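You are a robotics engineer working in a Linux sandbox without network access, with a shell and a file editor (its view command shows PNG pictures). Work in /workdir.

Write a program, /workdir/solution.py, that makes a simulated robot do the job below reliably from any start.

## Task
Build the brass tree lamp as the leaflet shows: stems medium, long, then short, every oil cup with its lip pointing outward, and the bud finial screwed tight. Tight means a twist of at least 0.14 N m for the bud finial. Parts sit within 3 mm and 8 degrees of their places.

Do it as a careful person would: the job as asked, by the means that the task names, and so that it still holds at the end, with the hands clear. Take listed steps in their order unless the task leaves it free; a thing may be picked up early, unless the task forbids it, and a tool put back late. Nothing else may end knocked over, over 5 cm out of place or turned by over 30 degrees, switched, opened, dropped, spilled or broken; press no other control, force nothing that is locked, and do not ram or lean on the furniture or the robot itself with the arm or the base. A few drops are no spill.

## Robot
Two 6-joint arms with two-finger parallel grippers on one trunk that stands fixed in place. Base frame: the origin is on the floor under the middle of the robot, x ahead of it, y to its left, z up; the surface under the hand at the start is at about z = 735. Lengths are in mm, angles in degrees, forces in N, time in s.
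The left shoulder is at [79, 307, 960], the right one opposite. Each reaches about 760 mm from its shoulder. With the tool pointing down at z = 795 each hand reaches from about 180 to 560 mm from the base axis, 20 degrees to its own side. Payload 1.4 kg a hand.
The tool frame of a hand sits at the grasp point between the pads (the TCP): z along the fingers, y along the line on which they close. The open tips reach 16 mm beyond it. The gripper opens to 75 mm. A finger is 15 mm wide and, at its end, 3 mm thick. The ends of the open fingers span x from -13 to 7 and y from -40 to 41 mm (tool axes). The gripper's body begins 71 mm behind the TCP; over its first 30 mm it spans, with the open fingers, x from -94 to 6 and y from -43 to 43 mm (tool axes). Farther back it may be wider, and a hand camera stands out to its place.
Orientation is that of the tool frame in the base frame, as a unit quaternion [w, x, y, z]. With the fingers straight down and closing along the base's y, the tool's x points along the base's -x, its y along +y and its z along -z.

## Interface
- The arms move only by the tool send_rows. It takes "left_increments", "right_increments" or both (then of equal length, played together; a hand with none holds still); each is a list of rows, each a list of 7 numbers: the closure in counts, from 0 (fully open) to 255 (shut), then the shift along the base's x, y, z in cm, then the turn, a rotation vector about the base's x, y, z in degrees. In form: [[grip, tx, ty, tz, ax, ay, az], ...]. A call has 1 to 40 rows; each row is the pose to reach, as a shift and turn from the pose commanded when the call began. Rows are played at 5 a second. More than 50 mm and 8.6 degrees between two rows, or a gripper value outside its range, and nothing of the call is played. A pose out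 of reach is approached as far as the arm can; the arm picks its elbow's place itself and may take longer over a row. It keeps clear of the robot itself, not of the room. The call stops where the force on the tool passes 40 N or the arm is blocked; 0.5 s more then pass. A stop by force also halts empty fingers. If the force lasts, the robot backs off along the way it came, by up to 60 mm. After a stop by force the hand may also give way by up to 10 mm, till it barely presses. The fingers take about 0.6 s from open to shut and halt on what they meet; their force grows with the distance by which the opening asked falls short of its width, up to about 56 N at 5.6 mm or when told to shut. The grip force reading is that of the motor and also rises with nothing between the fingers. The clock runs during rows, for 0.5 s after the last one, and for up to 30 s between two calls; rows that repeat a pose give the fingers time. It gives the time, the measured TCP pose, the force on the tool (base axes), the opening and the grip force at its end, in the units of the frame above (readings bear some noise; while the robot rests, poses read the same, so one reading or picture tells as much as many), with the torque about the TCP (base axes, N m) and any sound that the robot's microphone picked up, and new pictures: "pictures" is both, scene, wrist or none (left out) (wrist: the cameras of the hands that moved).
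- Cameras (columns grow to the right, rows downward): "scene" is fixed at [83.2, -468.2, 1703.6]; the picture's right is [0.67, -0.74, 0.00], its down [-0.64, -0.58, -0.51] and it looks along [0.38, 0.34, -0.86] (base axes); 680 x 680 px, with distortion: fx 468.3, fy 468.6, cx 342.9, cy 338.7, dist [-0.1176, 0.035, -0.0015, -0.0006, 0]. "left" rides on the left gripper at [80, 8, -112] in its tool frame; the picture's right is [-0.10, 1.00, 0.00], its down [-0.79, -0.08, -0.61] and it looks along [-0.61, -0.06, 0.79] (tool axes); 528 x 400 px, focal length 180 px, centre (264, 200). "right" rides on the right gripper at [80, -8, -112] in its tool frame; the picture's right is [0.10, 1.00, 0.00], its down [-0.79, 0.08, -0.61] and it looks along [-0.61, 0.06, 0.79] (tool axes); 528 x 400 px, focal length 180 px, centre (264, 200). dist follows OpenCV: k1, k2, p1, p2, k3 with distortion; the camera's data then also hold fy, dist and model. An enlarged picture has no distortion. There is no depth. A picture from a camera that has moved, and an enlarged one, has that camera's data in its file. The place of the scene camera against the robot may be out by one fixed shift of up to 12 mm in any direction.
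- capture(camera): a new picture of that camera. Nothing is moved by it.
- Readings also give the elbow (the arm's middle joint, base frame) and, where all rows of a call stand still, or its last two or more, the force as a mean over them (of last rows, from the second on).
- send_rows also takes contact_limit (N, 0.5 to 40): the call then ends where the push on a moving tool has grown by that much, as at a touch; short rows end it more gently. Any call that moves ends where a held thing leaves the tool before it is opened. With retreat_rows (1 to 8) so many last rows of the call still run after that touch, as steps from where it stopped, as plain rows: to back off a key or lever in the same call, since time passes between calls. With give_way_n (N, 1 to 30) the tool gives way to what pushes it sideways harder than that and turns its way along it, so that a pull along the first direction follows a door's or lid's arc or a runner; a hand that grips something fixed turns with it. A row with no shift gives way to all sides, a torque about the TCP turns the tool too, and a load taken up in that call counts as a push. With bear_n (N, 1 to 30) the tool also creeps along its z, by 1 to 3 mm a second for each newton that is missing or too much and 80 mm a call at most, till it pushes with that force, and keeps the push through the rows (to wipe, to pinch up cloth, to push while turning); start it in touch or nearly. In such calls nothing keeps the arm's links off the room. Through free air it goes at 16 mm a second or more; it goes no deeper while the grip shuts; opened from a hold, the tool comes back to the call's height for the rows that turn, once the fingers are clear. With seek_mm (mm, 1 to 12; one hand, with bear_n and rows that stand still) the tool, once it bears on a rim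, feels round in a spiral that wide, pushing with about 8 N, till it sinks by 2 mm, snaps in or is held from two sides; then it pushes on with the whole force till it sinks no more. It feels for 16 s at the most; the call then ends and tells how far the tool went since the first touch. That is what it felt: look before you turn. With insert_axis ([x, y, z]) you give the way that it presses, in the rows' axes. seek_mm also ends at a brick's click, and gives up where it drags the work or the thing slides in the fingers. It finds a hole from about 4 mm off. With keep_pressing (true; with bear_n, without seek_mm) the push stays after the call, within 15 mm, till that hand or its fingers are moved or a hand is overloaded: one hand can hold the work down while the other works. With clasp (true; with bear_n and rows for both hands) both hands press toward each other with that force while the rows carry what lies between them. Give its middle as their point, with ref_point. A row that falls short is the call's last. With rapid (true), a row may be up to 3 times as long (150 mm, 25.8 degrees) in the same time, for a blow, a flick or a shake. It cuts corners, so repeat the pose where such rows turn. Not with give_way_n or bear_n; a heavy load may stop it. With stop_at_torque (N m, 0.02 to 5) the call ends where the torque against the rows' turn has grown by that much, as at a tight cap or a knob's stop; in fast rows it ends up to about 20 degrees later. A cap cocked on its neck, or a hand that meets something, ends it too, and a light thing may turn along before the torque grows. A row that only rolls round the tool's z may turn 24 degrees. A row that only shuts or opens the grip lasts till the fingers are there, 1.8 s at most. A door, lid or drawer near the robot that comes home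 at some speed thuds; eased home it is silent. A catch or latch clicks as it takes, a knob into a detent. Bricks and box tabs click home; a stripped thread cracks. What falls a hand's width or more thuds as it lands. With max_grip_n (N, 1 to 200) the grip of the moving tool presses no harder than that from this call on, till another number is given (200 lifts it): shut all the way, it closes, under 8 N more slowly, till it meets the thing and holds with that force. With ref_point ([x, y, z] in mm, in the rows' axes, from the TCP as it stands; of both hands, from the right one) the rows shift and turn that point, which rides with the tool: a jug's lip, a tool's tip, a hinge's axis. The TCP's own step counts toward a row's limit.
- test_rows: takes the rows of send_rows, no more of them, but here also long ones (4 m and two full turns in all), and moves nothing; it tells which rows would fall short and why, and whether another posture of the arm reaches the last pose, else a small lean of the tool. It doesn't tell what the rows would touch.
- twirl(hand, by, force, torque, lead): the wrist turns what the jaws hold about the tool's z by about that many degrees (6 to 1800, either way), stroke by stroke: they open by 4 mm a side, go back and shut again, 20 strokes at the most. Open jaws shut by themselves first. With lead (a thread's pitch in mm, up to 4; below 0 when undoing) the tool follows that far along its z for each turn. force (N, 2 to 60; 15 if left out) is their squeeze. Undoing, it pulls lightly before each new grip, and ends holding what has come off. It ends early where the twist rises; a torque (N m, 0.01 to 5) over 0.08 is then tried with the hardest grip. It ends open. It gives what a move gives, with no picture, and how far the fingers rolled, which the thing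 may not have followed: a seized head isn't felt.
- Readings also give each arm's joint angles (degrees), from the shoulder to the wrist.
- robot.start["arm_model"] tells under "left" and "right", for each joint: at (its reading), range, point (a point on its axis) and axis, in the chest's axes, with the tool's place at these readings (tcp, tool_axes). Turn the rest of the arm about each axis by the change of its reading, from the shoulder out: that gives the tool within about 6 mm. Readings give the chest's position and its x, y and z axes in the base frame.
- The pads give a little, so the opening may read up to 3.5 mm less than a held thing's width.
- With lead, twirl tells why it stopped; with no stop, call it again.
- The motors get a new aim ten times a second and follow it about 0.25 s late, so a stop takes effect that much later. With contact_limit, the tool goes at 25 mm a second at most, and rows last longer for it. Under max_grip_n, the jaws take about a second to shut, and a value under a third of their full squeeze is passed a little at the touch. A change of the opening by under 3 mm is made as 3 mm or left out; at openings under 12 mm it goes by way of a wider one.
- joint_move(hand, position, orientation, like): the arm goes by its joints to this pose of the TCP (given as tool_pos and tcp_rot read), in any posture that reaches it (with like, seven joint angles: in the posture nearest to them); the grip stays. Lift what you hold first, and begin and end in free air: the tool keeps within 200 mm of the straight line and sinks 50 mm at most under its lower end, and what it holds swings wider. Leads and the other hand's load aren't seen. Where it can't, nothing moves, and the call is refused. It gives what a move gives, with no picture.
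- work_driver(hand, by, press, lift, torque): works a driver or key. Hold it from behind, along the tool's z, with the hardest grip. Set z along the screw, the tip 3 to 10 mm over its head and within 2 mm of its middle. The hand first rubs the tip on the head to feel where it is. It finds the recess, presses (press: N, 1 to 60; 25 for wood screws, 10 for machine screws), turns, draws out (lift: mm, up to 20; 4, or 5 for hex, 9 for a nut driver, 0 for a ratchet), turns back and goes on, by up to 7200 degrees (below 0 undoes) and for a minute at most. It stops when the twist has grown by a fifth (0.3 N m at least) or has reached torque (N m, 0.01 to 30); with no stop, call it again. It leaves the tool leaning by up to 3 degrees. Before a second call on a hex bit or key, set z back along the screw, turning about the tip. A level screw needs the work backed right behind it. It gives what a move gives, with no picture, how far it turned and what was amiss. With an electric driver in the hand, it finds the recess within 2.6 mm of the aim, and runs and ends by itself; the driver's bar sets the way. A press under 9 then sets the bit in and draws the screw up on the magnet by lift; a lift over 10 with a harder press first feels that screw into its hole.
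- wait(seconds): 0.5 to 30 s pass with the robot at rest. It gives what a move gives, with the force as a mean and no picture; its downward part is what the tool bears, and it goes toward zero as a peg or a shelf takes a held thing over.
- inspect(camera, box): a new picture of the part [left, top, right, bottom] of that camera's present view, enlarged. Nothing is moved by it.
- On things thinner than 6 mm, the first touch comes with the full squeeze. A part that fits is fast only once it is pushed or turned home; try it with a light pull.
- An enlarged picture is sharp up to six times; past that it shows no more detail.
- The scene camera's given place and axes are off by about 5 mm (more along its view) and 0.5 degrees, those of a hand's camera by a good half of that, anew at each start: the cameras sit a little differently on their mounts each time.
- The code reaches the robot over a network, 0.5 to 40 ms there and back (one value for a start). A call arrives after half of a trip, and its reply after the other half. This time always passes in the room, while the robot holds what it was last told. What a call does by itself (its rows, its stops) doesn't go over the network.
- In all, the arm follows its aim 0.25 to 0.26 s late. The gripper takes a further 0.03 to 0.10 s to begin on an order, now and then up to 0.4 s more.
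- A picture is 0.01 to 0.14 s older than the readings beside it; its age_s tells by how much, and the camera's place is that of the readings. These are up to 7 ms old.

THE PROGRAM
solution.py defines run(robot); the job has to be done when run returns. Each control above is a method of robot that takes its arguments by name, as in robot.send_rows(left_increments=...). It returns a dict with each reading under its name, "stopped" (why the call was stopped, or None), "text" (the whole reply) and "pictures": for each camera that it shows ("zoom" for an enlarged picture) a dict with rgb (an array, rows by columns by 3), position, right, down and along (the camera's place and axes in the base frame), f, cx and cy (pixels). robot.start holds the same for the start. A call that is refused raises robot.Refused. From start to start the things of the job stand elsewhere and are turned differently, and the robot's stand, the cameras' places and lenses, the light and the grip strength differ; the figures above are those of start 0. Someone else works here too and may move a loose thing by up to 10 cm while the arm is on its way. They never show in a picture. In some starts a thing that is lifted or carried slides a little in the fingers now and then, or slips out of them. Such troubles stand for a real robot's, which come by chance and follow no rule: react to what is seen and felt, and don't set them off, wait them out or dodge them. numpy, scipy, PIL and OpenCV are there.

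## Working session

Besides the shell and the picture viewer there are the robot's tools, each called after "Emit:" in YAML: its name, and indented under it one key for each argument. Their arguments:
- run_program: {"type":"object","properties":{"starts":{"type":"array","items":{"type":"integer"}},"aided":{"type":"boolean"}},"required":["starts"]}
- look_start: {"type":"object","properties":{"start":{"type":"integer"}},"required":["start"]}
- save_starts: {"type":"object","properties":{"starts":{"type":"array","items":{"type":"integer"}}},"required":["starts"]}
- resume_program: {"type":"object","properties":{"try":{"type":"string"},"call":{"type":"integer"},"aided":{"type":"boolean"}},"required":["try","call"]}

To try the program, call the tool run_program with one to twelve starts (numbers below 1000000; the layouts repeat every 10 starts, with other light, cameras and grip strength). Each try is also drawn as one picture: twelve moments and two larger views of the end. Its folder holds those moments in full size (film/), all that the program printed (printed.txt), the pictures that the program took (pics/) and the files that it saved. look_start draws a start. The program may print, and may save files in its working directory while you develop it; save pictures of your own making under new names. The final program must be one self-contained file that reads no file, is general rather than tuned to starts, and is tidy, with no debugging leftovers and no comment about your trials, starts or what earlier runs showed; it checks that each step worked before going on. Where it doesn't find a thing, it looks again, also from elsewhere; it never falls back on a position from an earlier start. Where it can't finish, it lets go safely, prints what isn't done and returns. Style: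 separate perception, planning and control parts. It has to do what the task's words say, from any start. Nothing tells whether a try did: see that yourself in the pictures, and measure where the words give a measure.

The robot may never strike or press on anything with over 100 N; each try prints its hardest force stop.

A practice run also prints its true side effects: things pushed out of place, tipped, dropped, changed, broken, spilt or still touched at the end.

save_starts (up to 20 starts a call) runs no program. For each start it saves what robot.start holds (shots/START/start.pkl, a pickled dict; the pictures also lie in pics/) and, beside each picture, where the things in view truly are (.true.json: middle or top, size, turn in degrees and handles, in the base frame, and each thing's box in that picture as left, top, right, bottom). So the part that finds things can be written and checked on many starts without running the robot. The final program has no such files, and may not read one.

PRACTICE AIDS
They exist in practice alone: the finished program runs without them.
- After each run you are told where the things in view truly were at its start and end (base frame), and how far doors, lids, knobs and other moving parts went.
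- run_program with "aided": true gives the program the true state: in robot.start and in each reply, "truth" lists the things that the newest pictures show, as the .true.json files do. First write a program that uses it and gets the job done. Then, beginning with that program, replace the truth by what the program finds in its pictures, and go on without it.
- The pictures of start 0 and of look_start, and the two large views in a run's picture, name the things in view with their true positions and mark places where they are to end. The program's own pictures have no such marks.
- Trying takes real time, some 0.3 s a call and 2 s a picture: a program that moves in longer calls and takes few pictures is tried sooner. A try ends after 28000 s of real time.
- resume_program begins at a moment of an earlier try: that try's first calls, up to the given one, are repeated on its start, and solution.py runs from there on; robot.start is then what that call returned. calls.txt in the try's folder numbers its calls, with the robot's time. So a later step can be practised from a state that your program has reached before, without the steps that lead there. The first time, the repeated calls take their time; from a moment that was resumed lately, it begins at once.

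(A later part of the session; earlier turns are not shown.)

View /workdir/view/a.png

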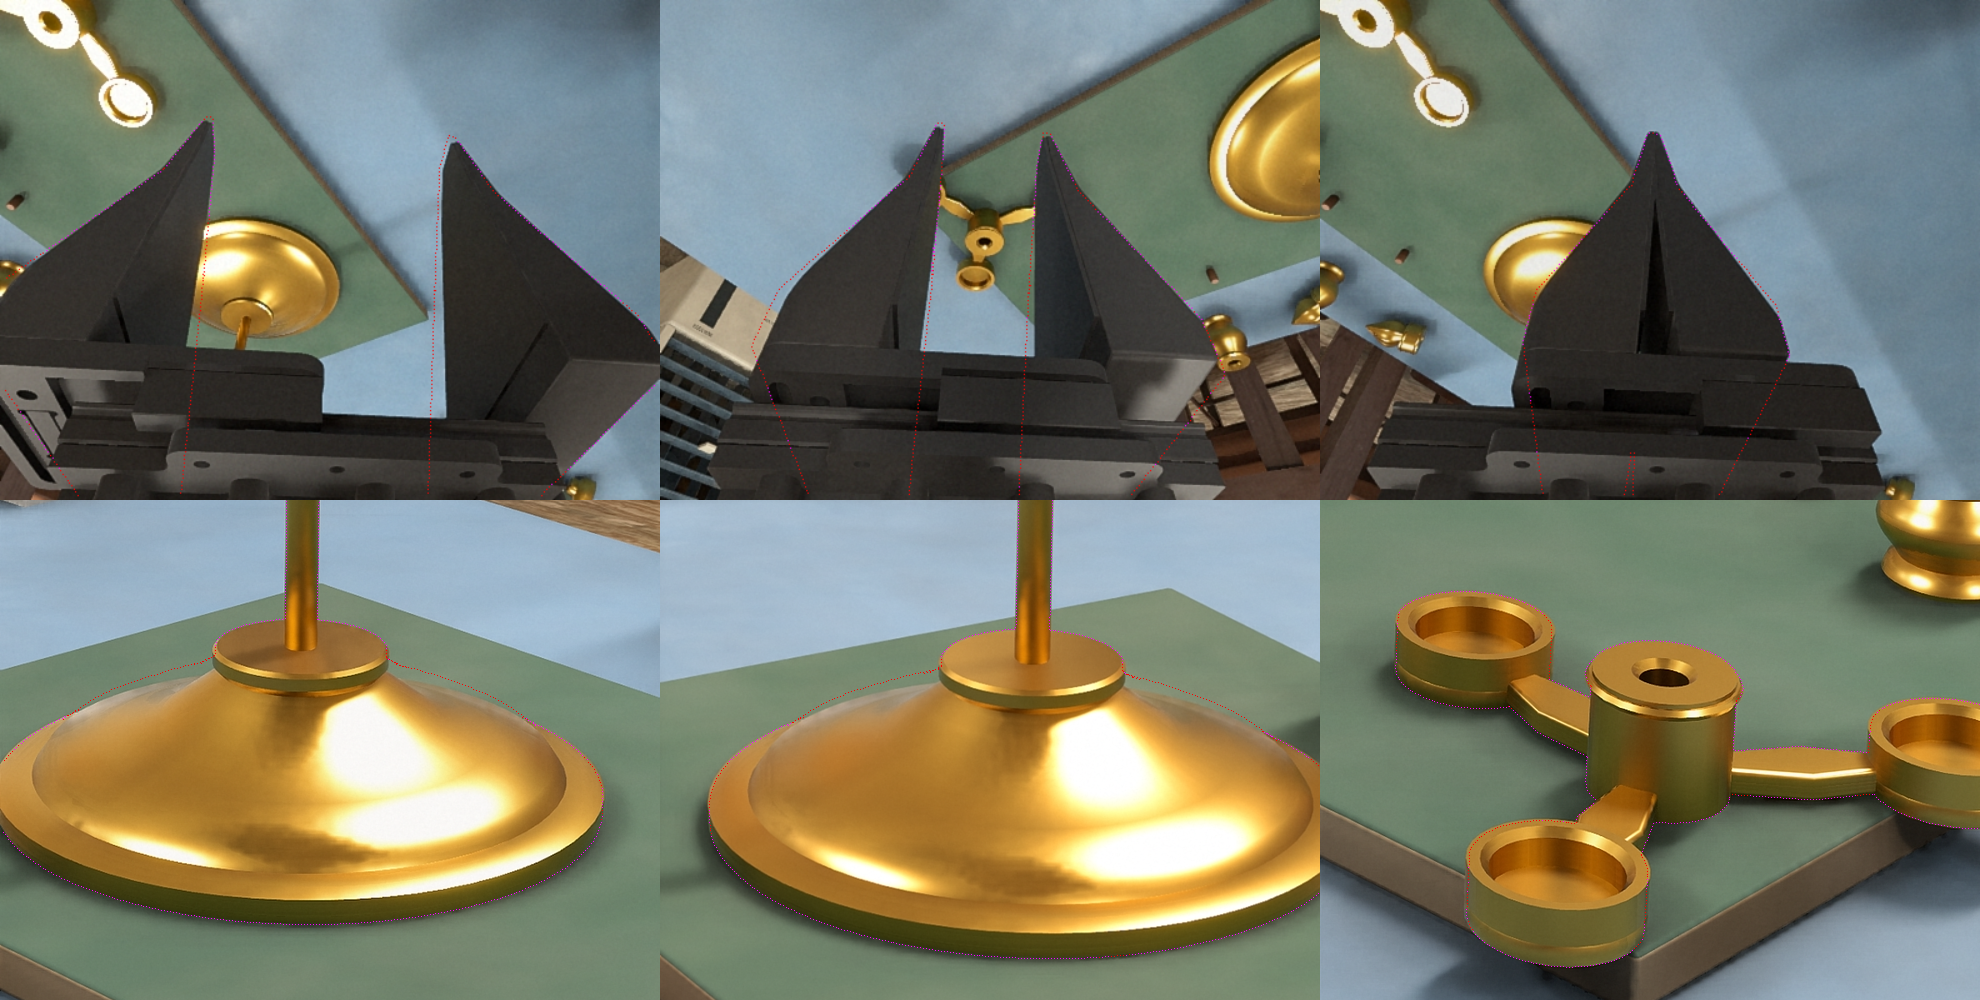

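```bash
cd /workdir; ls; ls dev dev/src runs; wc -l dev/src/*.py
```

```text
dev
pics
runs
shots
solution.py
start0
view
dev:
__pycache__
build.py
c1.pkl
c1.py
c2.py
c3.py
kin.py
per.py
s1.py
s2.py
sol.py
src
v1.py
v2.py
v3.py

dev/src:
a_geometry.py
b_models.py
c_vision.py

runs:
002_start1
003_start7
004_start10
004_start19
005_start5
006_start10
006_start3
006_start6
006_start7
  164 dev/src/a_geometry.py
  179 dev/src/b_models.py
  346 dev/src/c_vision.py
  689 total
```

```bash
cd /workdir; cat dev/src/a_geometry.py dev/src/b_models.py
```

```text
"""Builds the brass tree lamp.

The arm nearer to the lamp foot (the builder) fits every part. The other arm (the helper)
brings the parts that the builder cannot reach and lends its camera as a side view.
Lengths are in mm, angles in degrees; a pose is a 4 x 4 matrix in the base frame.
"""
import heapq
import itertools

import cv2
import numpy as np
from scipy.optimize import least_squares
from scipy.spatial import ConvexHull
from scipy.spatial.transform import Rotation

cv2.setNumThreads(1)

# ======================================================================================
# Geometry
# ======================================================================================

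UP = np.array([0.0, 0.0, 1.0])


def shift(x, y=None, z=None):
    """Pose of a pure shift, given as one vector or three numbers (arrays give many poses)."""
    vector = np.asarray(x, float) if y is None else np.stack(np.broadcast_arrays(x, y, z), -1)
    pose = np.tile(np.eye(4), vector.shape[:-1] + (1, 1))
    pose[..., :3, 3] = vector
    return pose


def turn(axis, angle):
    """Pose of a pure turn about "x", "y" or "z" (an array of angles gives many poses)."""
    i, j = {"x": (1, 2), "y": (2, 0), "z": (0, 1)}[axis]
    angle = np.radians(angle)
    pose = np.tile(np.eye(4), np.shape(angle) + (1, 1))
    pose[..., i, i] = pose[..., j, j] = np.cos(angle)
    pose[..., j, i] = np.sin(angle)
    pose[..., i, j] = -np.sin(angle)
    return pose


def make_pose(rotation, position):
    pose = shift(position)
    pose[:3, :3] = rotation
    return pose


def invert(pose):
    return np.linalg.inv(pose)


def apply(pose, points):
    return points @ np.swapaxes(pose[..., :3, :3], -1, -2) + pose[..., None, :3, 3]


def nudge(pose, twist):
    """The pose turned about its own origin by twist[:3] and shifted by twist[3:]."""
    rotation = Rotation.from_rotvec(twist[:3], degrees=True).as_matrix()
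    return make_pose(rotation @ pose[:3, :3], pose[:3, 3] + twist[3:])


def twist_between(start, end):
    """The twist that nudges start onto end."""
    rotation = Rotation.from_matrix(end[:3, :3] @ start[:3, :3].T)
    return np.r_[rotation.as_rotvec(degrees=True), end[:3, 3] - start[:3, 3]]


def norm(vector):
    return np.linalg.norm(vector, axis=-1)


def wrap(angle, period=360.0):
    return (angle + period / 2) % period - period / 2


def bearing(vector):
    return np.degrees(np.arctan2(vector[..., 1], vector[..., 0]))


def heading(angle):
    return turn("z", angle)[..., :3, 0]


def angle_between(a, b):
    return np.degrees(np.arctan2(norm(np.cross(a, b)), np.sum(a * b, -1)))


def tilt_of(pose):
    return angle_between(pose[..., :3, 2], UP)


def aligned(pose, axis):
    """The pose turned the shortest way till its z lies along the axis."""
    normal = np.cross(pose[:3, 2], axis)
    angle = angle_between(pose[:3, 2], axis)
    return nudge(pose, np.r_[normal / max(norm(normal), 1e-9) * angle, 0, 0, 0])


def tool_attitude(azimuth, pitch):
    """Fingers leaning by pitch from straight down toward the azimuth, closing level."""
    return turn("z", azimuth) @ turn("y", 180.0 - np.asarray(pitch))


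def ring(radius, height, count=48):
    return radius * heading(np.arange(count) * 360.0 / count) + height * UP


def box(xs, ys, zs):
    return np.array(list(itertools.product(xs, ys, zs)), float)


def lathe(profile, count=48):
    """Convex pieces of the solid that a (radius, height) profile sweeps round z."""
    runs = [list(profile[:2])]
    for radius, height in profile[2:]:
        (r0, h0), (r1, h1) = runs[-1][-2:]
        if (r1 - r0) * (height - h1) < (h1 - h0) * (radius - r1):
            runs.append([(r1, h1)])
        runs[-1].append((radius, height))
    return [np.vstack([ring(r, h, count) for r, h in run]) for run in runs]


def strip(stations, low, high):
    """Flat convex piece along x, from (x, half width) stations."""
    return np.vstack([box([x], [-half, half], [low, high]) for x, half in stations])


def thinned(points, spacing):
    return points[np.unique(np.round(points / spacing), axis=0, return_index=True)[1]]


class Convex:
    """A convex solid, for distances, lines of sight and points spread over its surface."""

    def __init__(self, corners):
        self.corners = corners
        self.hull = ConvexHull(corners)
        self.planes = thinned(self.hull.equations, np.array([0.01, 0.01, 0.01, 0.1]))
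        self.low, self.high = corners.min(0), corners.max(0)

    def distance(self, points):
        """A lower bound of the distance from outside; negative inside."""
        return (points @ self.planes[:, :3].T + self.planes[:, 3]).max(-1)

    def hides(self, origin, points, margin=0.0):
        """Which of the points have the solid between them and the origin."""
        rate = (points - origin) @ self.planes[:, :3].T
        room = margin - self.planes[:, 3] - self.planes[:, :3] @ origin
        reach = room / np.where(np.abs(rate) < 1e-9, 1e-9, rate)
        enters = np.where(rate < 0, reach, 0).max(1)
        leaves = np.where(rate >= 0, reach, 1).min(1)
        return enters < np.minimum(leaves, 1)

    def surface(self, spacing):
        points = []
        for a, b, c in self.corners[self.hull.simplices]:
            count = int(max(norm(a - b), norm(b - c), norm(c - a)) / spacing) + 2
            u, v = np.triu_indices(count)
            points.append(a + np.outer(count - 1 - v, b - a) / (count - 1) + np.outer(u, c - a) / (count - 1))
        return thinned(np.vstack([self.corners] + points), spacing)


# ======================================================================================
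# Models of the kit and of the robot
# ======================================================================================

TABLE_Z = 735.0
BOARD_Z = 747.0
WORK_BOARD = (230.0, 390.0)
PARTS_BOARD = (230.0, 350.0)
PEGS = [(85, 160), (85, -30), (85, -95), (85, -160)]
COLLAR_HEIGHT = 39.0
ROD_HEIGHT = 233.0
SOCKET_FLOOR = 3.0
SOCKET_RIM = 11.0


class Kind:
    """One kind of part. Its frame has the origin in the middle of its underside, z up.

    core: the round convex pieces that the fingers may touch; extras: those they may not.
    folds: its symmetry about z (0 for round). tilts: the ways in which it comes to rest.
    """

    def __init__(self, name, core, grip_height, grip_width, tilts, extras=(), folds=0,
                 reversible=False, reach=0.0):
        self.name, self.pieces, self.tilts = name, core + list(extras), tilts
        self.grip_height, self.grip_width = grip_height, grip_width
        self.folds, self.reversible, self.reach = folds, reversible, reach
        self.corners = np.vstack(self.pieces)
        self.height = self.corners[:, 2].max()
        self.middle = np.array([0.0, 0.0, self.height / 2])
        self.radius = norm(self.corners - self.middle).max()
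        self.points = self._surface(self.pieces)
        self.extra_points = self._surface(extras) if extras else np.zeros((0, 3))

    @staticmethod
    def _surface(pieces):
        coarse = [Convex(piece[::3] if len(piece) >= 96 else piece) for piece in pieces]
        return thinned(np.vstack([solid.surface(5.0) for solid in coarse]), 5.0)


def stem_kind(name, height, half_profile):
    half = [(13.4, 0), (14.3, 1.2), (12.9, 4), (11.6, 4.5)] + half_profile
    profile = half + [(r, height - h) for r, h in half[-2::-1]]
    return Kind(name, lathe(profile), height / 2, 2 * half[-1][0], (0, 90), reversible=True)


def crown_kind(name, arms, reach):
    hub = lathe([(13.5, 0), (13.5, 21.3), (14.6, 22.4), (13.5, 24)])
    socket = lathe([(15.5, 0), (15.5, SOCKET_RIM)])[0] + [reach, 0, 0]
    arm = strip([(12, 3.8), (reach / 2, 6.1), (reach - 13, 3.2)], 0.8, 5.6)
    extras = [apply(turn("z", k * 360.0 / arms), piece) for k in range(arms) for piece in (arm, socket)]
    return Kind(name, hub, 19.0, 27.0, (0,), extras, folds=arms, reach=reach)


MEDIUM = stem_kind("medium stem", 44, [(12.8, 9), (15.4, 13), (17.5, 17), (18.4, 19.8), (18.6, 22)])
LONG = stem_kind("long stem", 60, [(12.6, 12), (13.9, 18), (15.2, 24), (15.7, 30)])
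SHORT = stem_kind("short stem", 28, [(12.6, 7.5), (14.5, 10), (15.9, 12), (16.3, 14)])
LOWER_CROWN = crown_kind("four-armed crown", 4, 80.0)
UPPER_CROWN = crown_kind("three-armed crown", 3, 56.0)
CUP = Kind("oil cup",
           lathe([(9.9, 0), (10.9, 1), (10.9, 7.5), (17.2, 11.4), (20.6, 16.3), (20.6, 22.5), (21.4, 24)]),
           20.0, 41.0, (0, 56, 160), [strip([(19, 8), (32.5, 1.3)], 20.6, 24)], folds=1)
FINIAL = Kind("bud finial",
              lathe([(13.2, 0), (13.9, 1.5), (13.2, 2.8), (13.2, 13), (13.9, 14.3), (13.2, 16), (8, 16.1),
                     (11.6, 21), (13.3, 27), (11.2, 34), (5.7, 43), (0.5, 52)]),
              11.0, 27.0, (0, 90, 120))
FOOT = Kind("lamp foot",
            lathe([(73, 0), (73, 4.4), (65, 9.4), (58, 15), (48, 20), (36, 25), (26, 31), (19, 35.5),
                   (20.5, 36.5), (20.5, COLLAR_HEIGHT), (3.8, COLLAR_HEIGHT + 0.01),
                   (3.8, ROD_HEIGHT - 1), (2.9, ROD_HEIGHT)], 96),
            0.0, 0.0, (0,))
KIT = {LOWER_CROWN: 1, UPPER_CROWN: 1, CUP: 7, MEDIUM: 1, LONG: 1, SHORT: 1, FINIAL: 1}
STACK = [MEDIUM, LOWER_CROWN, LONG, UPPER_CROWN, SHORT, FINIAL]
CROWN_YAW = {LOWER_CROWN: 45.0, UPPER_CROWN: 0.0}

MAX_OPENING = 75.0
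UPPER_ARM, FOREARM, WRIST_LINK, FOREARM_BEND = 264.0, 252.24, 74.0, 13.76
WRIST_TO_TCP = np.array([44.0, 0.0, 166.3])
JOINT_LOW = np.array([-140.0, -88.0, 22.0, -88.0, -88.0, -118.0])
JOINT_HIGH = np.array([140.0, 118.0, 172.0, 88.0, 88.0, 118.0])


def finger_pieces(*openings):
    """The fingers in the tool frame; with two openings, all that they sweep in between."""
    tip, knee = box((-5, 7), (0, 2), [16]), box((-35, 7), (0, 6.5), [-13])
    root = np.vstack([box((-80, 7), (2, 25), [-52]), box((-94, 7), (2, 25), [-64])])
    return [np.vstack([(piece + [0, opening / 2, 0]) * [1, side, 1] for opening in openings])
            for side in (1, -1) for piece in (np.vstack([tip, knee]), np.vstack([knee, root]))]


HAND_PIECES = [box((-94, 8), (-44, 44), (-95, -64)),
               np.vstack([ring(32, z, 12) + [-44, 0, 0] for z in (-90, -200)]),
               box((-92, -70), (-22, 22), (-112, -90))]
CAMERA_PIECES = [box((-15, 80), (-6, 6), (-130, -118)),
                 np.vstack([box([x], (-14, 14), [z]) for x, z in ((76, -122), (92, -103), (107, -118), (91, -137))])]
WRIST_PIECES = [box((-100, 30), (-35, 35), (-45, 34)), box((-38, 38), (-38, 38), (-112, -40))]
FOREARM_PIECES = [box((-50, 36), (-38, 38), (-FOREARM, 0))]


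def link_poses(joints):
    """Poses of forearm, wrist and tool in the shoulder's frame."""
    q = np.moveaxis(np.asarray(joints, float), -1, 0)
    elbow = turn("z", q[0]) @ shift(20, 0, 0) @ turn("y", q[1]) @ shift(0, 0, UPPER_ARM)
    forearm = elbow @ turn("y", q[2] - FOREARM_BEND) @ shift(0, 0, FOREARM)
    wrist = forearm @ turn("y", q[3] + FOREARM_BEND) @ shift(0, 0, WRIST_LINK)
    return forearm, wrist, wrist @ turn("x", q[4]) @ turn("z", q[5]) @ shift(WRIST_TO_TCP)


def solve_joints(tool):
    """Elbow-up joints for tool poses in the shoulder's frame; NaN where out of reach."""
    wrist = tool[..., :3, 3] - tool[..., :3, :3] @ WRIST_TO_TCP
    yaw = bearing(wrist)
    axes = turn("z", -yaw) @ tool
    pitch = np.arctan2(axes[..., 0, 2], axes[..., 2, 2]) % (2 * np.pi)
    out = norm(wrist[..., :2]) - 20 - WRIST_LINK * np.sin(pitch)
    high = wrist[..., 2] - WRIST_LINK * np.cos(pitch)
    cosine = (out ** 2 + high ** 2 - UPPER_ARM ** 2 - FOREARM ** 2) / (2 * UPPER_ARM * FOREARM)
    bend = np.arccos(np.where(np.abs(cosine) <= 1, cosine, np.nan))
    lean = np.arctan2(out, high) - np.arctan2(FOREARM * np.sin(bend), UPPER_ARM + FOREARM * cosine)
    elbow = bend + np.radians(FOREARM_BEND)
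    rest = [lean, elbow, pitch - lean - elbow, -np.arcsin(axes[..., 1, 2].clip(-1, 1)),
            np.arctan2(axes[..., 1, 0], axes[..., 1, 1])]
    return np.stack([yaw, *np.degrees(rest)], -1)


class ArmModel:
    """Kinematics of one arm, with the errors that lie between its readings and the truth."""

    ERROR_SPREAD = np.array([0.6] * 3 + [10.0] * 3 + [2.0] * 6 + [0.3] * 3 + [1.5] * 3)

    def __init__(self, shoulder, mount):
        self.shoulder, self.mount = shift(shoulder), mount
        self.sightings = []
        self.errors = np.zeros(18)
        self._use(self.errors)

    def _use(self, errors):
        self.base = nudge(self.shoulder, errors[:6])
        self.offsets = errors[6:12]
        self.flange = nudge(np.eye(4), errors[12:])

    def read_joints(self, read_pose):
        return solve_joints(invert(self.shoulder) @ read_pose)

    def read_pose(self, joints):
        return self.shoulder @ link_poses(joints)[2]

    def links(self, joints):
        forearm, wrist, tool = link_poses(joints + self.offsets)
        return self.base @ forearm, self.base @ wrist, self.base @ tool @ self.flange

    def tool(self, joints):
        return self.links(joints)[2]

    def joints_for(self, tool):
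        return solve_joints(invert(self.base) @ tool @ invert(self.flange)) - self.offsets

    @staticmethod
    def leeway(joints):
        """Degrees left to the nearest joint limit; negative where out of reach."""
        return np.nan_to_num(np.minimum(joints - JOINT_LOW, JOINT_HIGH - joints).min(-1), nan=-90.0)

    def learn(self, joints, camera, covariance):
        """Takes in one measured camera pose and fits the errors to all of them."""
        covariance = covariance + np.diag([0.12] * 3 + [0.7] * 3) ** 2
        self.sightings.append((joints, camera, np.linalg.cholesky(np.linalg.inv(covariance)).T))
        all_joints = np.array([sighting[0] for sighting in self.sightings])

        def misfit(scaled):
            self._use(scaled * self.ERROR_SPREAD)
            cameras = self.tool(all_joints) @ self.mount
            return np.concatenate([scaled] + [weight @ twist_between(expected, seen) for expected, (_, seen, weight)
                                              in zip(cameras, self.sightings)])

        fit = least_squares(misfit, self.errors / self.ERROR_SPREAD, loss="soft_l1", f_scale=3.0, max_nfev=8)
        self.errors = fit.x * self.ERROR_SPREAD
        self._use(self.errors)
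```

```bash
cd /workdir; cat dev/src/c_vision.py; cat dev/build.py; cat dev/s2.py
```

```text
# ======================================================================================
# Perception: fitting outlines of known shapes to pictures
# ======================================================================================

FIXED = (0.0,) * 6


class Body:
    """Something with an uncertain pose. spread: its doubt in degrees about, and mm along, x, y, z."""

    def __init__(self, pieces, pose, spread=FIXED, colour="brass", kind=None):
        self.pieces, self.pose, self.spread = pieces, pose, spread
        self.colour, self.kind = colour, kind
        self.covariance = None
        self.match = 0.0

    @classmethod
    def of(cls, kind, pose, spread=FIXED):
        return cls(kind.pieces, pose, spread, kind=kind)

    @property
    def middle(self):
        return self.pose[:3, :3] @ self.kind.middle + self.pose[:3, 3]

    @property
    def points(self):
        return apply(self.pose, self.kind.points)


def colour_map(rgb, colour):
    """How much each pixel looks like brass, like a green board or like the dark gripper."""
    r, g, b = np.moveaxis(cv2.GaussianBlur(rgb, (0, 0), 0.7).astype(np.float32), 2, 0)
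    if colour == "green":
        return np.clip((g - (r + b) / 2) / (g + 8) / 0.2, -0.5, 1.5)
    if colour == "dark":
        return np.clip(2.6 - np.log(np.maximum(g, b) + 10) / 2, 0, 1) * 2
    yellow = np.clip(((np.minimum(1.15 * r, g) - b) / (g + 8) - 0.14) / 0.4, 0, 1)
    glare = np.clip((np.minimum(r, g + 10) - 220) / 30, 0, 1)
    return np.maximum(yellow, glare)


class Picture:
    """A pinhole picture. eye: the Body that holds its camera's pose; screens: the gripper, in the camera's frame."""

    def __init__(self, rgb, focal, centre, eye, screens=()):
        self.rgb, self.focal, self.centre = rgb, focal, np.asarray(centre, float)
        self.eye, self.screens = eye, screens
        self.size = np.array(rgb.shape[1::-1])
        self._maps = {}

    def map(self, colour):
        if colour not in self._maps:
            self._maps[colour] = colour_map(self.rgb, colour)
        return self._maps[colour]

    def local(self, points):
        return (points - self.eye.pose[:3, 3]) @ self.eye.pose[:3, :3]

    def project(self, points):
        local = self.local(points)
        return self.centre + self.focal * local[..., :2] / np.maximum(local[..., 2:], 1.0), local[..., 2]

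    def on_plane(self, pixels, z):
        """Where the rays through the pixels meet the level plane at z."""
        pixels = np.asarray(pixels, float)
        rays = np.concatenate([(pixels - self.centre) / self.focal, np.ones_like(pixels[..., :1])], -1)
        rays, origin = rays @ self.eye.pose[:3, :3].T, self.eye.pose[:3, 3]
        return origin + rays * (z - origin[2]) / np.minimum(rays[..., 2:], -1e-3)

    def pixels_per_mm(self, point):
        return self.focal / max(self.local(point)[2], 20.0)

    def shows(self, points):
        pixels, depth = self.project(points)
        seen = (depth > 15) & ((pixels > 3) & (pixels < self.size - 4)).all(-1)
        local = self.local(points)
        for screen in self.screens:
            seen &= ~screen.hides(np.zeros(3), local, margin=0.8)
        return seen

    @staticmethod
    def sample(image, pixels):
        grid = pixels.astype(np.float32).reshape(len(pixels), -1, 2)
        return cv2.remap(image, grid, None, cv2.INTER_LINEAR, borderMode=cv2.BORDER_REPLICATE)

    def hulls(self, body):
        """For each convex piece: the points, pixels and depths of its outline's corners."""
        for piece in body.pieces:
            points = apply(body.pose, piece)
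            pixels, depth = self.project(points)
            if depth.min() > 10 and (pixels.max(0) > 0).all() and (pixels.min(0) < self.size).all():
                order = cv2.convexHull(pixels.astype(np.float32), returnPoints=False)[:, 0]
                yield points[order], pixels[order], depth[order]

    def mask(self, bodies):
        mask = np.zeros(self.rgb.shape[:2], np.uint8)
        for body in bodies:
            for _, pixels, _ in self.hulls(body):
                cv2.fillConvexPoly(mask, np.round(pixels * 16).astype(np.int32), 1, shift=4)
        return mask

    def outline(self, body, clutter=None, step=3.0):
        """Points, pixels and outward normals along the visible outline, where it is clear of the clutter mask."""
        rows = [np.zeros((0, 7))]
        mask = np.zeros(self.rgb.shape[:2], np.uint8) if clutter is None else clutter.copy()
        for points, pixels, depth in self.hulls(body):
            cv2.fillConvexPoly(mask, np.round(pixels * 16).astype(np.int32), 1, shift=4)
            sides = np.roll(pixels, -1, 0) - pixels
            lengths = norm(sides) + 1e-9
            ends = np.cumsum(lengths)
            along = np.arange(step / 2, ends[-1], step)
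            i = np.searchsorted(ends, along)
            j = (i + 1) % len(pixels)
            share = 1 - (ends[i] - along) / lengths[i]
            blend = (share * depth[i] / (share * depth[i] + (1 - share) * depth[j]))[:, None]
            rows.append(np.hstack([points[i] * (1 - blend) + points[j] * blend,
                                   pixels[i] + share[:, None] * sides[i],
                                   sides[i][:, ::-1] * [1, -1] / lengths[i, None]]))
        rows = np.vstack(rows)
        rows = rows[((rows[:, 3:5] > 3) & (rows[:, 3:5] < self.size - 4)).all(1)]
        u, v = np.round(rows[:, 3:5] + 2 * rows[:, 5:]).astype(int).T
        rows = rows[mask[v, u] == 0]
        rows = rows[self.shows(rows[:, :3])]
        return rows[:, :3], rows[:, 3:5], rows[:, 5:]

    def edge_offsets(self, colour, pixels, normals, reach):
        """How far along each normal the colour ends, and how clear that edge is (0 to 1)."""
        steps = np.arange(-int(reach) - 2, int(reach) + 3)
        profile = self.sample(self.map(colour), pixels[:, None] + steps[:, None] * normals[:, None])
        drop = profile[:, :-4] - profile[:, 4:]
        best = np.argmax(drop * (1 - 0.6 * (steps[2:-2] / (reach + 1)) ** 2), 1)
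        clarity = np.clip((drop[np.arange(len(best)), best] - 0.12) / 0.3, 0, 1)
        offsets = steps[2:-2][best].astype(float)
        half = 1.5 if self.focal < 250 else 2.5
        for _ in range(2):
            steps = offsets[:, None] + np.linspace(-half, half, 7)
            rgb = self.sample(self.rgb, pixels[:, None] + steps[..., None] * normals[:, None]).astype(np.float32)
            contrast = rgb[:, :1] - rgb[:, -1:]
            inside = (((rgb - rgb[:, -1:]) * contrast).sum(2) / ((contrast ** 2).sum(2) + 1)).clip(0, 1)
            offsets += ((inside.sum(1) - 0.5) / 6 - 0.5) * 2 * half
        return offsets, clarity


def edge_equations(picture, body, clutter, reach):
    """Measured edge offsets of a body, with their rates of change under twists of body and camera."""
    points, pixels, normals = picture.outline(body, clutter)
    if len(points) == 0:
        return None
    offsets, clarity = picture.edge_offsets(body.colour, pixels, normals, reach)
    rate = np.c_[picture.focal * normals, -((pixels - picture.centre) * normals).sum(1)]
    rate = rate / picture.local(points)[:, 2:] @ picture.eye.pose[:3, :3].T
    rates = [np.c_[np.radians(np.cross(points - item.pose[:3, 3], rate)), rate] for item in (body, picture.eye)]
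    return offsets, clarity, rates[0], -rates[1]


def fit(pictures, bodies, reaches, clutter=()):
    """Moves the bodies and cameras, within their spreads, till the outlines lie on the edges.

    reaches: how far to look for edges in each round, in pixels. Each body's match becomes
    the share of its visible outline that then lies on an edge.
    """
    items = list(dict.fromkeys([*bodies, *(picture.eye for picture in pictures)]))
    slots = {item: slice(6 * i, 6 * i + 6) for i, item in enumerate(items)}
    priors = [item.pose for item in items]
    stiffness = np.maximum(np.concatenate([item.spread for item in items]), 1e-3) ** -2.0
    still = {picture: picture.mask(clutter) for picture in pictures}
    for body in bodies:
        body.match = 0.0
    for reach in reaches:
        blocks = []
        for picture, (index, body) in itertools.product(pictures, enumerate(bodies)):
            others = [other for other in bodies if other is not body and other.colour == "brass"]
            found = edge_equations(picture, body, still[picture] | picture.mask(others), reach)
            if found is not None:
                rates = np.zeros((len(found[0]), len(stiffness)))
                rates[:, slots[body]], rates[:, slots[picture.eye]] = found[2:]
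                blocks.append((found[0], found[1], rates, np.full(len(rates), index)))
        if not blocks:
            return
        offsets, clarity, rates, owners = (np.concatenate(column) for column in zip(*blocks))
        drift = np.concatenate([twist_between(prior, item.pose) for prior, item in zip(priors, items)])
        scale, change = max(0.7, reach / 4), np.zeros(len(stiffness))
        for _ in range(5):
            weights = clarity / (scale ** 2 + (offsets - rates @ change) ** 2) / 4
            information = rates.T @ (rates * weights[:, None]) + np.diag(stiffness)
            change = np.linalg.solve(information, rates.T @ (weights * offsets) - stiffness * drift)
        for item in items:
            item.pose = nudge(item.pose, change[slots[item]])
    on_edge = (clarity > 0.3) * np.clip(2.2 - np.abs(offsets - rates @ change), 0, 1)
    covariance = np.linalg.inv(information)
    for item in items:
        item.covariance = covariance[slots[item], slots[item]]
    for index, body in enumerate(bodies):
        body.match = on_edge[owners == index].sum() / (np.sum(owners == index) + 5)


def image_shift(picture, body, radius, clutter=()):
    """The shift across the view, up to radius mm, that best lays the body's outline on the picture's edges."""
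    points, pixels, normals = picture.outline(body, picture.mask(clutter))
    if len(points) < 10:
        return np.zeros(3)
    scale = picture.pixels_per_mm(points.mean(0))
    step = max(1.0, radius * scale / 16)
    pixels, normals = pixels[::len(pixels) // 150 + 1], normals[::len(pixels) // 150 + 1]
    image = cv2.GaussianBlur(picture.map(body.colour), (0, 0), step * 0.6)
    shifts = box(np.arange(-16, 17), np.arange(-16, 17), [0])[:, :2] * step
    inner, outer = (picture.sample(image, shifts[:, None] + pixels + side * step * normals) for side in (-1, 1))
    score = (inner - outer).mean(1) * (1 - 0.25 * (norm(shifts) / (radius * scale + 1)) ** 2)
    return picture.eye.pose[:3, :2] @ shifts[np.argmax(score)] / scale


def track(picture, body, radius, clutter=()):
    """Fits one body that is known to within radius mm."""
    body.pose = shift(image_shift(picture, body, radius, clutter)) @ body.pose
    fit([picture], [body], (12, 8, 6, 4, 3, 3), clutter)


def board_body(size, pose, spread=FIXED):
    return Body([box((-size[0] / 2, size[0] / 2), (-size[1] / 2, size[1] / 2), [0])], pose, spread, "green")


def find_board(picture, size, near_y):
    """Looks for a green board of that size in the table's half round near_y; gives its rough pose."""
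    cell = 4.0
    xs, ys = np.arange(150, 850, cell), np.arange(near_y - 450, near_y + 450, cell)
    ground = box(xs, ys, [BOARD_Z])
    pixels = picture.project(ground)[0].reshape(len(xs), len(ys), 2)
    green = picture.sample(picture.map("green"), pixels)
    seen = picture.shows(ground).reshape(green.shape)
    brass = picture.sample(picture.map("brass"), pixels) > 0.6
    evidence = (np.clip((green - 0.6) * 4, -1, 1) * (seen & ~brass)).astype(np.float32)
    half = int(max(size) / 2 / cell) + 12
    offsets = box(np.arange(-half, half + 1), np.arange(-half, half + 1), [0]) * cell
    evidence = cv2.copyMakeBorder(evidence, half, half, half, half, cv2.BORDER_CONSTANT, value=0)
    best = (-np.inf,)
    for yaw in np.arange(-21, 22, 3.0):
        outside = (np.abs(apply(turn("z", -yaw), offsets)[:, :2]) - np.divide(size, 2)).max(1)
        template = np.select([outside < 0, outside < 25], [1, -1], 0).reshape(2 * half + 1, -1)
        _, score, _, (j, i) = cv2.minMaxLoc(cv2.matchTemplate(evidence, template.astype(np.float32), cv2.TM_CCORR))
        best = max(best, (score * cell ** 2 / np.prod(size), xs[i], ys[j], yaw))
    score, x, y, yaw = best
    return shift(x, y, BOARD_Z) @ turn("z", yaw) if score > 0.35 else None


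def resting_attitudes(kind):
    """All the attitudes in which to look for a part of this kind."""
    for tilt in kind.tilts:
        span = 180 if kind.reversible else 360
        for azimuth in np.arange(0, span, 22.5) if tilt else [0]:
            step = 45 if tilt else 10 if kind.reach else 20
            for roll in np.arange(0, 360 / kind.folds, step) if kind.folds else [0]:
                yield turn("z", azimuth) @ turn("y", tilt) @ turn("z", roll)


def resting_spread(pose):
    return (0.3, 0.3, 10, 8, 8, 2.5) if tilt_of(pose) < 12 else (10, 10, 10, 8, 8, 5)


def blob_guesses(picture, blob, kinds, support):
    """Likely parts in a blob of brass pixels, as (score, Body), the best first."""
    rows, columns = np.nonzero(blob)
    centre = np.array([columns.mean(), rows.mean()])
    spot = picture.on_plane(centre, BOARD_Z + 8)
    scale = picture.pixels_per_mm(spot)
    area, zoom = len(rows) / scale ** 2, min(1.0, 0.9 / scale)
    guesses = []
    for kind in kinds:
        if area < (1400 if kind.reach else 300):
            continue
        half = int((kind.radius * 1.4 + 8) * scale * zoom)
        slack = int(max(np.ptp(columns), np.ptp(rows)) * zoom / 2)
        corner = centre * zoom - half - slack
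        brass = cv2.warpAffine(blob.astype(np.float32), np.c_[np.eye(2) * zoom, -corner], (2 * (half + slack),) * 2)
        canvas = Picture(np.zeros((2 * half, 2 * half), np.uint8), picture.focal * zoom,
                         (picture.centre - centre) * zoom + half, picture.eye)
        rim = np.ones((2 * int(4 * scale * zoom) + 1,) * 2, np.uint8)
        for attitude in resting_attitudes(kind):
            middle = attitude[:3, :3] @ kind.middle
            height = support(spot) + middle[2] - (kind.corners @ attitude[2, :3]).min()
            body = Body.of(kind, shift(picture.on_plane(centre, height) - middle) @ attitude, resting_spread(attitude))
            mask = canvas.mask([body])
            inside, around = (cv2.matchTemplate(brass, template.astype(np.float32), cv2.TM_CCORR)
                              for template in (mask, cv2.dilate(mask, rim) - mask))
            _, score, _, place = cv2.minMaxLoc(inside / (mask.sum() + around + 1))
            pixel = centre + (np.array(place) - slack) / zoom
            body.pose = shift(picture.on_plane(pixel, height) - middle) @ attitude
            guesses.append((score, body))
    return sorted(guesses, key=lambda guess: -guess[0])


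def brass_share(pictures, body):
    """The share of the body's visible bulk that looks like brass."""
    inner = body.middle + (body.points - body.middle) * (1.0 if body.kind.reach else 0.7)
    values = []
    for picture in pictures:
        points = inner[picture.shows(inner)]
        if len(points):
            values.extend(picture.sample(picture.map("brass"), picture.project(points)[0])[:, 0] > 0.4)
    return np.mean(values) if values else 0.0


def explain_blob(pictures, picture, blob, kinds, known, support):
    """The part that best explains a blob in all the pictures, or None."""
    tried = []
    for score, body in blob_guesses(picture, blob, kinds, support):
        alike = sum(other.kind is body.kind and abs(tilt_of(other.pose) - tilt_of(body.pose)) < 25 for other in tried)
        if score < 0.5 or len(tried) >= 10 or (len(tried) >= 4 and max(other.match for other in tried) > 0.85):
            break
        if alike < (1 if tilt_of(body.pose) < 1 and not body.kind.folds else 4 if body.kind is CUP else 2):
            fit(pictures, [body], (10, 7, 5, 4, 3, 2), known)
            body.match *= min(1.0, brass_share(pictures, body) / 0.85)
            tried.append(body)
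    best = max(tried, key=lambda body: body.match, default=None)
    return best if best is not None and best.match > 0.55 else None


def find_parts(pictures, wanted, known, ignored, support, zone):
    """Finds loose parts. wanted: how many of each kind at most; known: brass that is accounted for;
    ignored: Bodies whose pixels do not count; support(point): the height of the surface there;
    zone: the Convex that parts may lie in."""
    found = []
    for picture in pictures:
        brass = ((picture.map("brass") > 0.45) & (picture.mask(ignored) == 0)).astype(np.uint8)
        brass = cv2.morphologyEx(brass, cv2.MORPH_CLOSE, np.ones((5, 5), np.uint8))
        for _ in range(4):
            explained = cv2.dilate(picture.mask(known + found), np.ones((9, 9), np.uint8))
            left = cv2.morphologyEx(brass & (1 - explained), cv2.MORPH_OPEN, np.ones((3, 3), np.uint8))
            count, labels, stats, centres = cv2.connectedComponentsWithStats(left)
            news = []
            for label in range(1, count):
                spot = picture.on_plane(centres[label], BOARD_Z + 8)
                area = stats[label, cv2.CC_STAT_AREA] / picture.pixels_per_mm(spot) ** 2
                if zone.distance(spot) < 0 and 300 < area < 25000:
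                    kinds = [kind for kind, number in wanted.items() if number > 0]
                    body = explain_blob(pictures, picture, labels == label, kinds, known + found, support)
                    if body is None or any(norm(body.middle - other.middle) < 18 for other in found + news):
                        brass[labels == label] = 0
                    else:
                        news.append(body)
            found += news
            if not news:
                break
    found.sort(key=lambda body: -body.match)
    return [body for kind, number in wanted.items() for body in [b for b in found if b.kind is kind][:number]]


import glob,sys,os,re
final='--final' in sys.argv
out=''
for f in sorted(glob.glob('/workdir/dev/src/*.py')):
    if final and 'debug' in f: continue
    for l in open(f):
        if final and l.rstrip().endswith('#dbg'): continue
        out+=l
out=out.rstrip()+'\n'
open('/workdir/dev/sol.py','w').write(out)
extra=[a for a in sys.argv[1:] if a.endswith('.py')]
for e in extra: out+='\n'+open(e).read()
open('/workdir/solution.py','w').write(out)
import sys,time; sys.path.insert(0,'/workdir/dev')
t=time.time()
from sol import *
print('import',time.time()-t,[(k.name,len(k.points),len(k.pieces)) for k in list(KIT)+[FOOT]])
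import pickle,json
np.set_printoptions(precision=2,suppress=True,linewidth=170)
def cam_pose(c): return make_pose(Rotation.from_matrix(np.array([c['right'],c['down'],c['along']]).T).as_matrix(),c['position'])
def pread(side,r):
    q=list(r[side+'_tcp_rot']); return make_pose(Rotation.from_quat(q[1:]+q[:1]).as_matrix(),r[side+'_tool_pos'])
def draw(p,bodies,clutter=()):
    im=p.rgb.copy()
    for b in bodies:
        pts,uv,n=p.outline(b,p.mask([o for o in [*bodies,*clutter] if o is not b and o.colour=='brass']))
        if not len(pts): continue
        off,w=p.edge_offsets(b.colour,uv,n,3)
        for (u,v),o,ww in zip(uv,off,w): im[int(round(v)),int(round(u))]=(255,0,255) if abs(o)<1.5 and ww>.3 else (255,0,0)
    return im
def grid(ims,n,name='view/a.png'):
    h=max(i.shape[0] for i in ims); w=max(i.shape[1] for i in ims)
    ims=[np.pad(i,((0,h-i.shape[0]),(0,w-i.shape[1]),(0,0))) for i in ims]; ims+=[ims[0]*0]*(-len(ims)%n)
    cv2.imwrite(name,np.vstack([np.hstack(ims[i:i+n]) for i in range(0,len(ims),n)])[...,::-1])
if __name__=='__main__':
    log,G,_=pickle.load(open('runs/006_start10/log.pkl','rb')); ims=[]
    for r,c in [G[2],G[8],G[14]]:
        M=pread('right',r); eye=Body([],invert(M)@cam_pose(c),[.3,.3,.3,3,3,3]); e0=eye.pose
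        p=Picture(c['rgb'],c['f'],(c['cx'],c['cy']),eye); b=Body(finger_pieces(r['right_gripper_width']),np.eye(4),colour='dark')
        fit([p],[b],(12,8,5,3,3)); print(twist_between(e0,eye.pose),b.match); ims.append(cv2.resize(draw(p,[b]),None,fx=1.25,fy=1.25))
    a,_=pickle.load(open('runs/004_start10/z.pkl','rb')); b,_=pickle.load(open('runs/004_start19/z.pkl','rb'))
    for c,k,P in [(a[13][2],FOOT,shift(478,-260,747)),(b[13][2],FOOT,shift(478,-260,747)),(a[7][2],UPPER_CROWN,shift(428,-476,747)@turn('z',78)@shift(-14,0,0))]:
        p=Picture(c['rgb'],c['f'],(c['cx'],c['cy']),Body([],cam_pose(c))); bd=Body.of(k,P,[1,1,5,6,6,6]); track(p,bd,20); print(bd.match,twist_between(P,bd.pose)); ims.append(draw(p,[bd])[100:600,:660])
    grid(ims,3)
```

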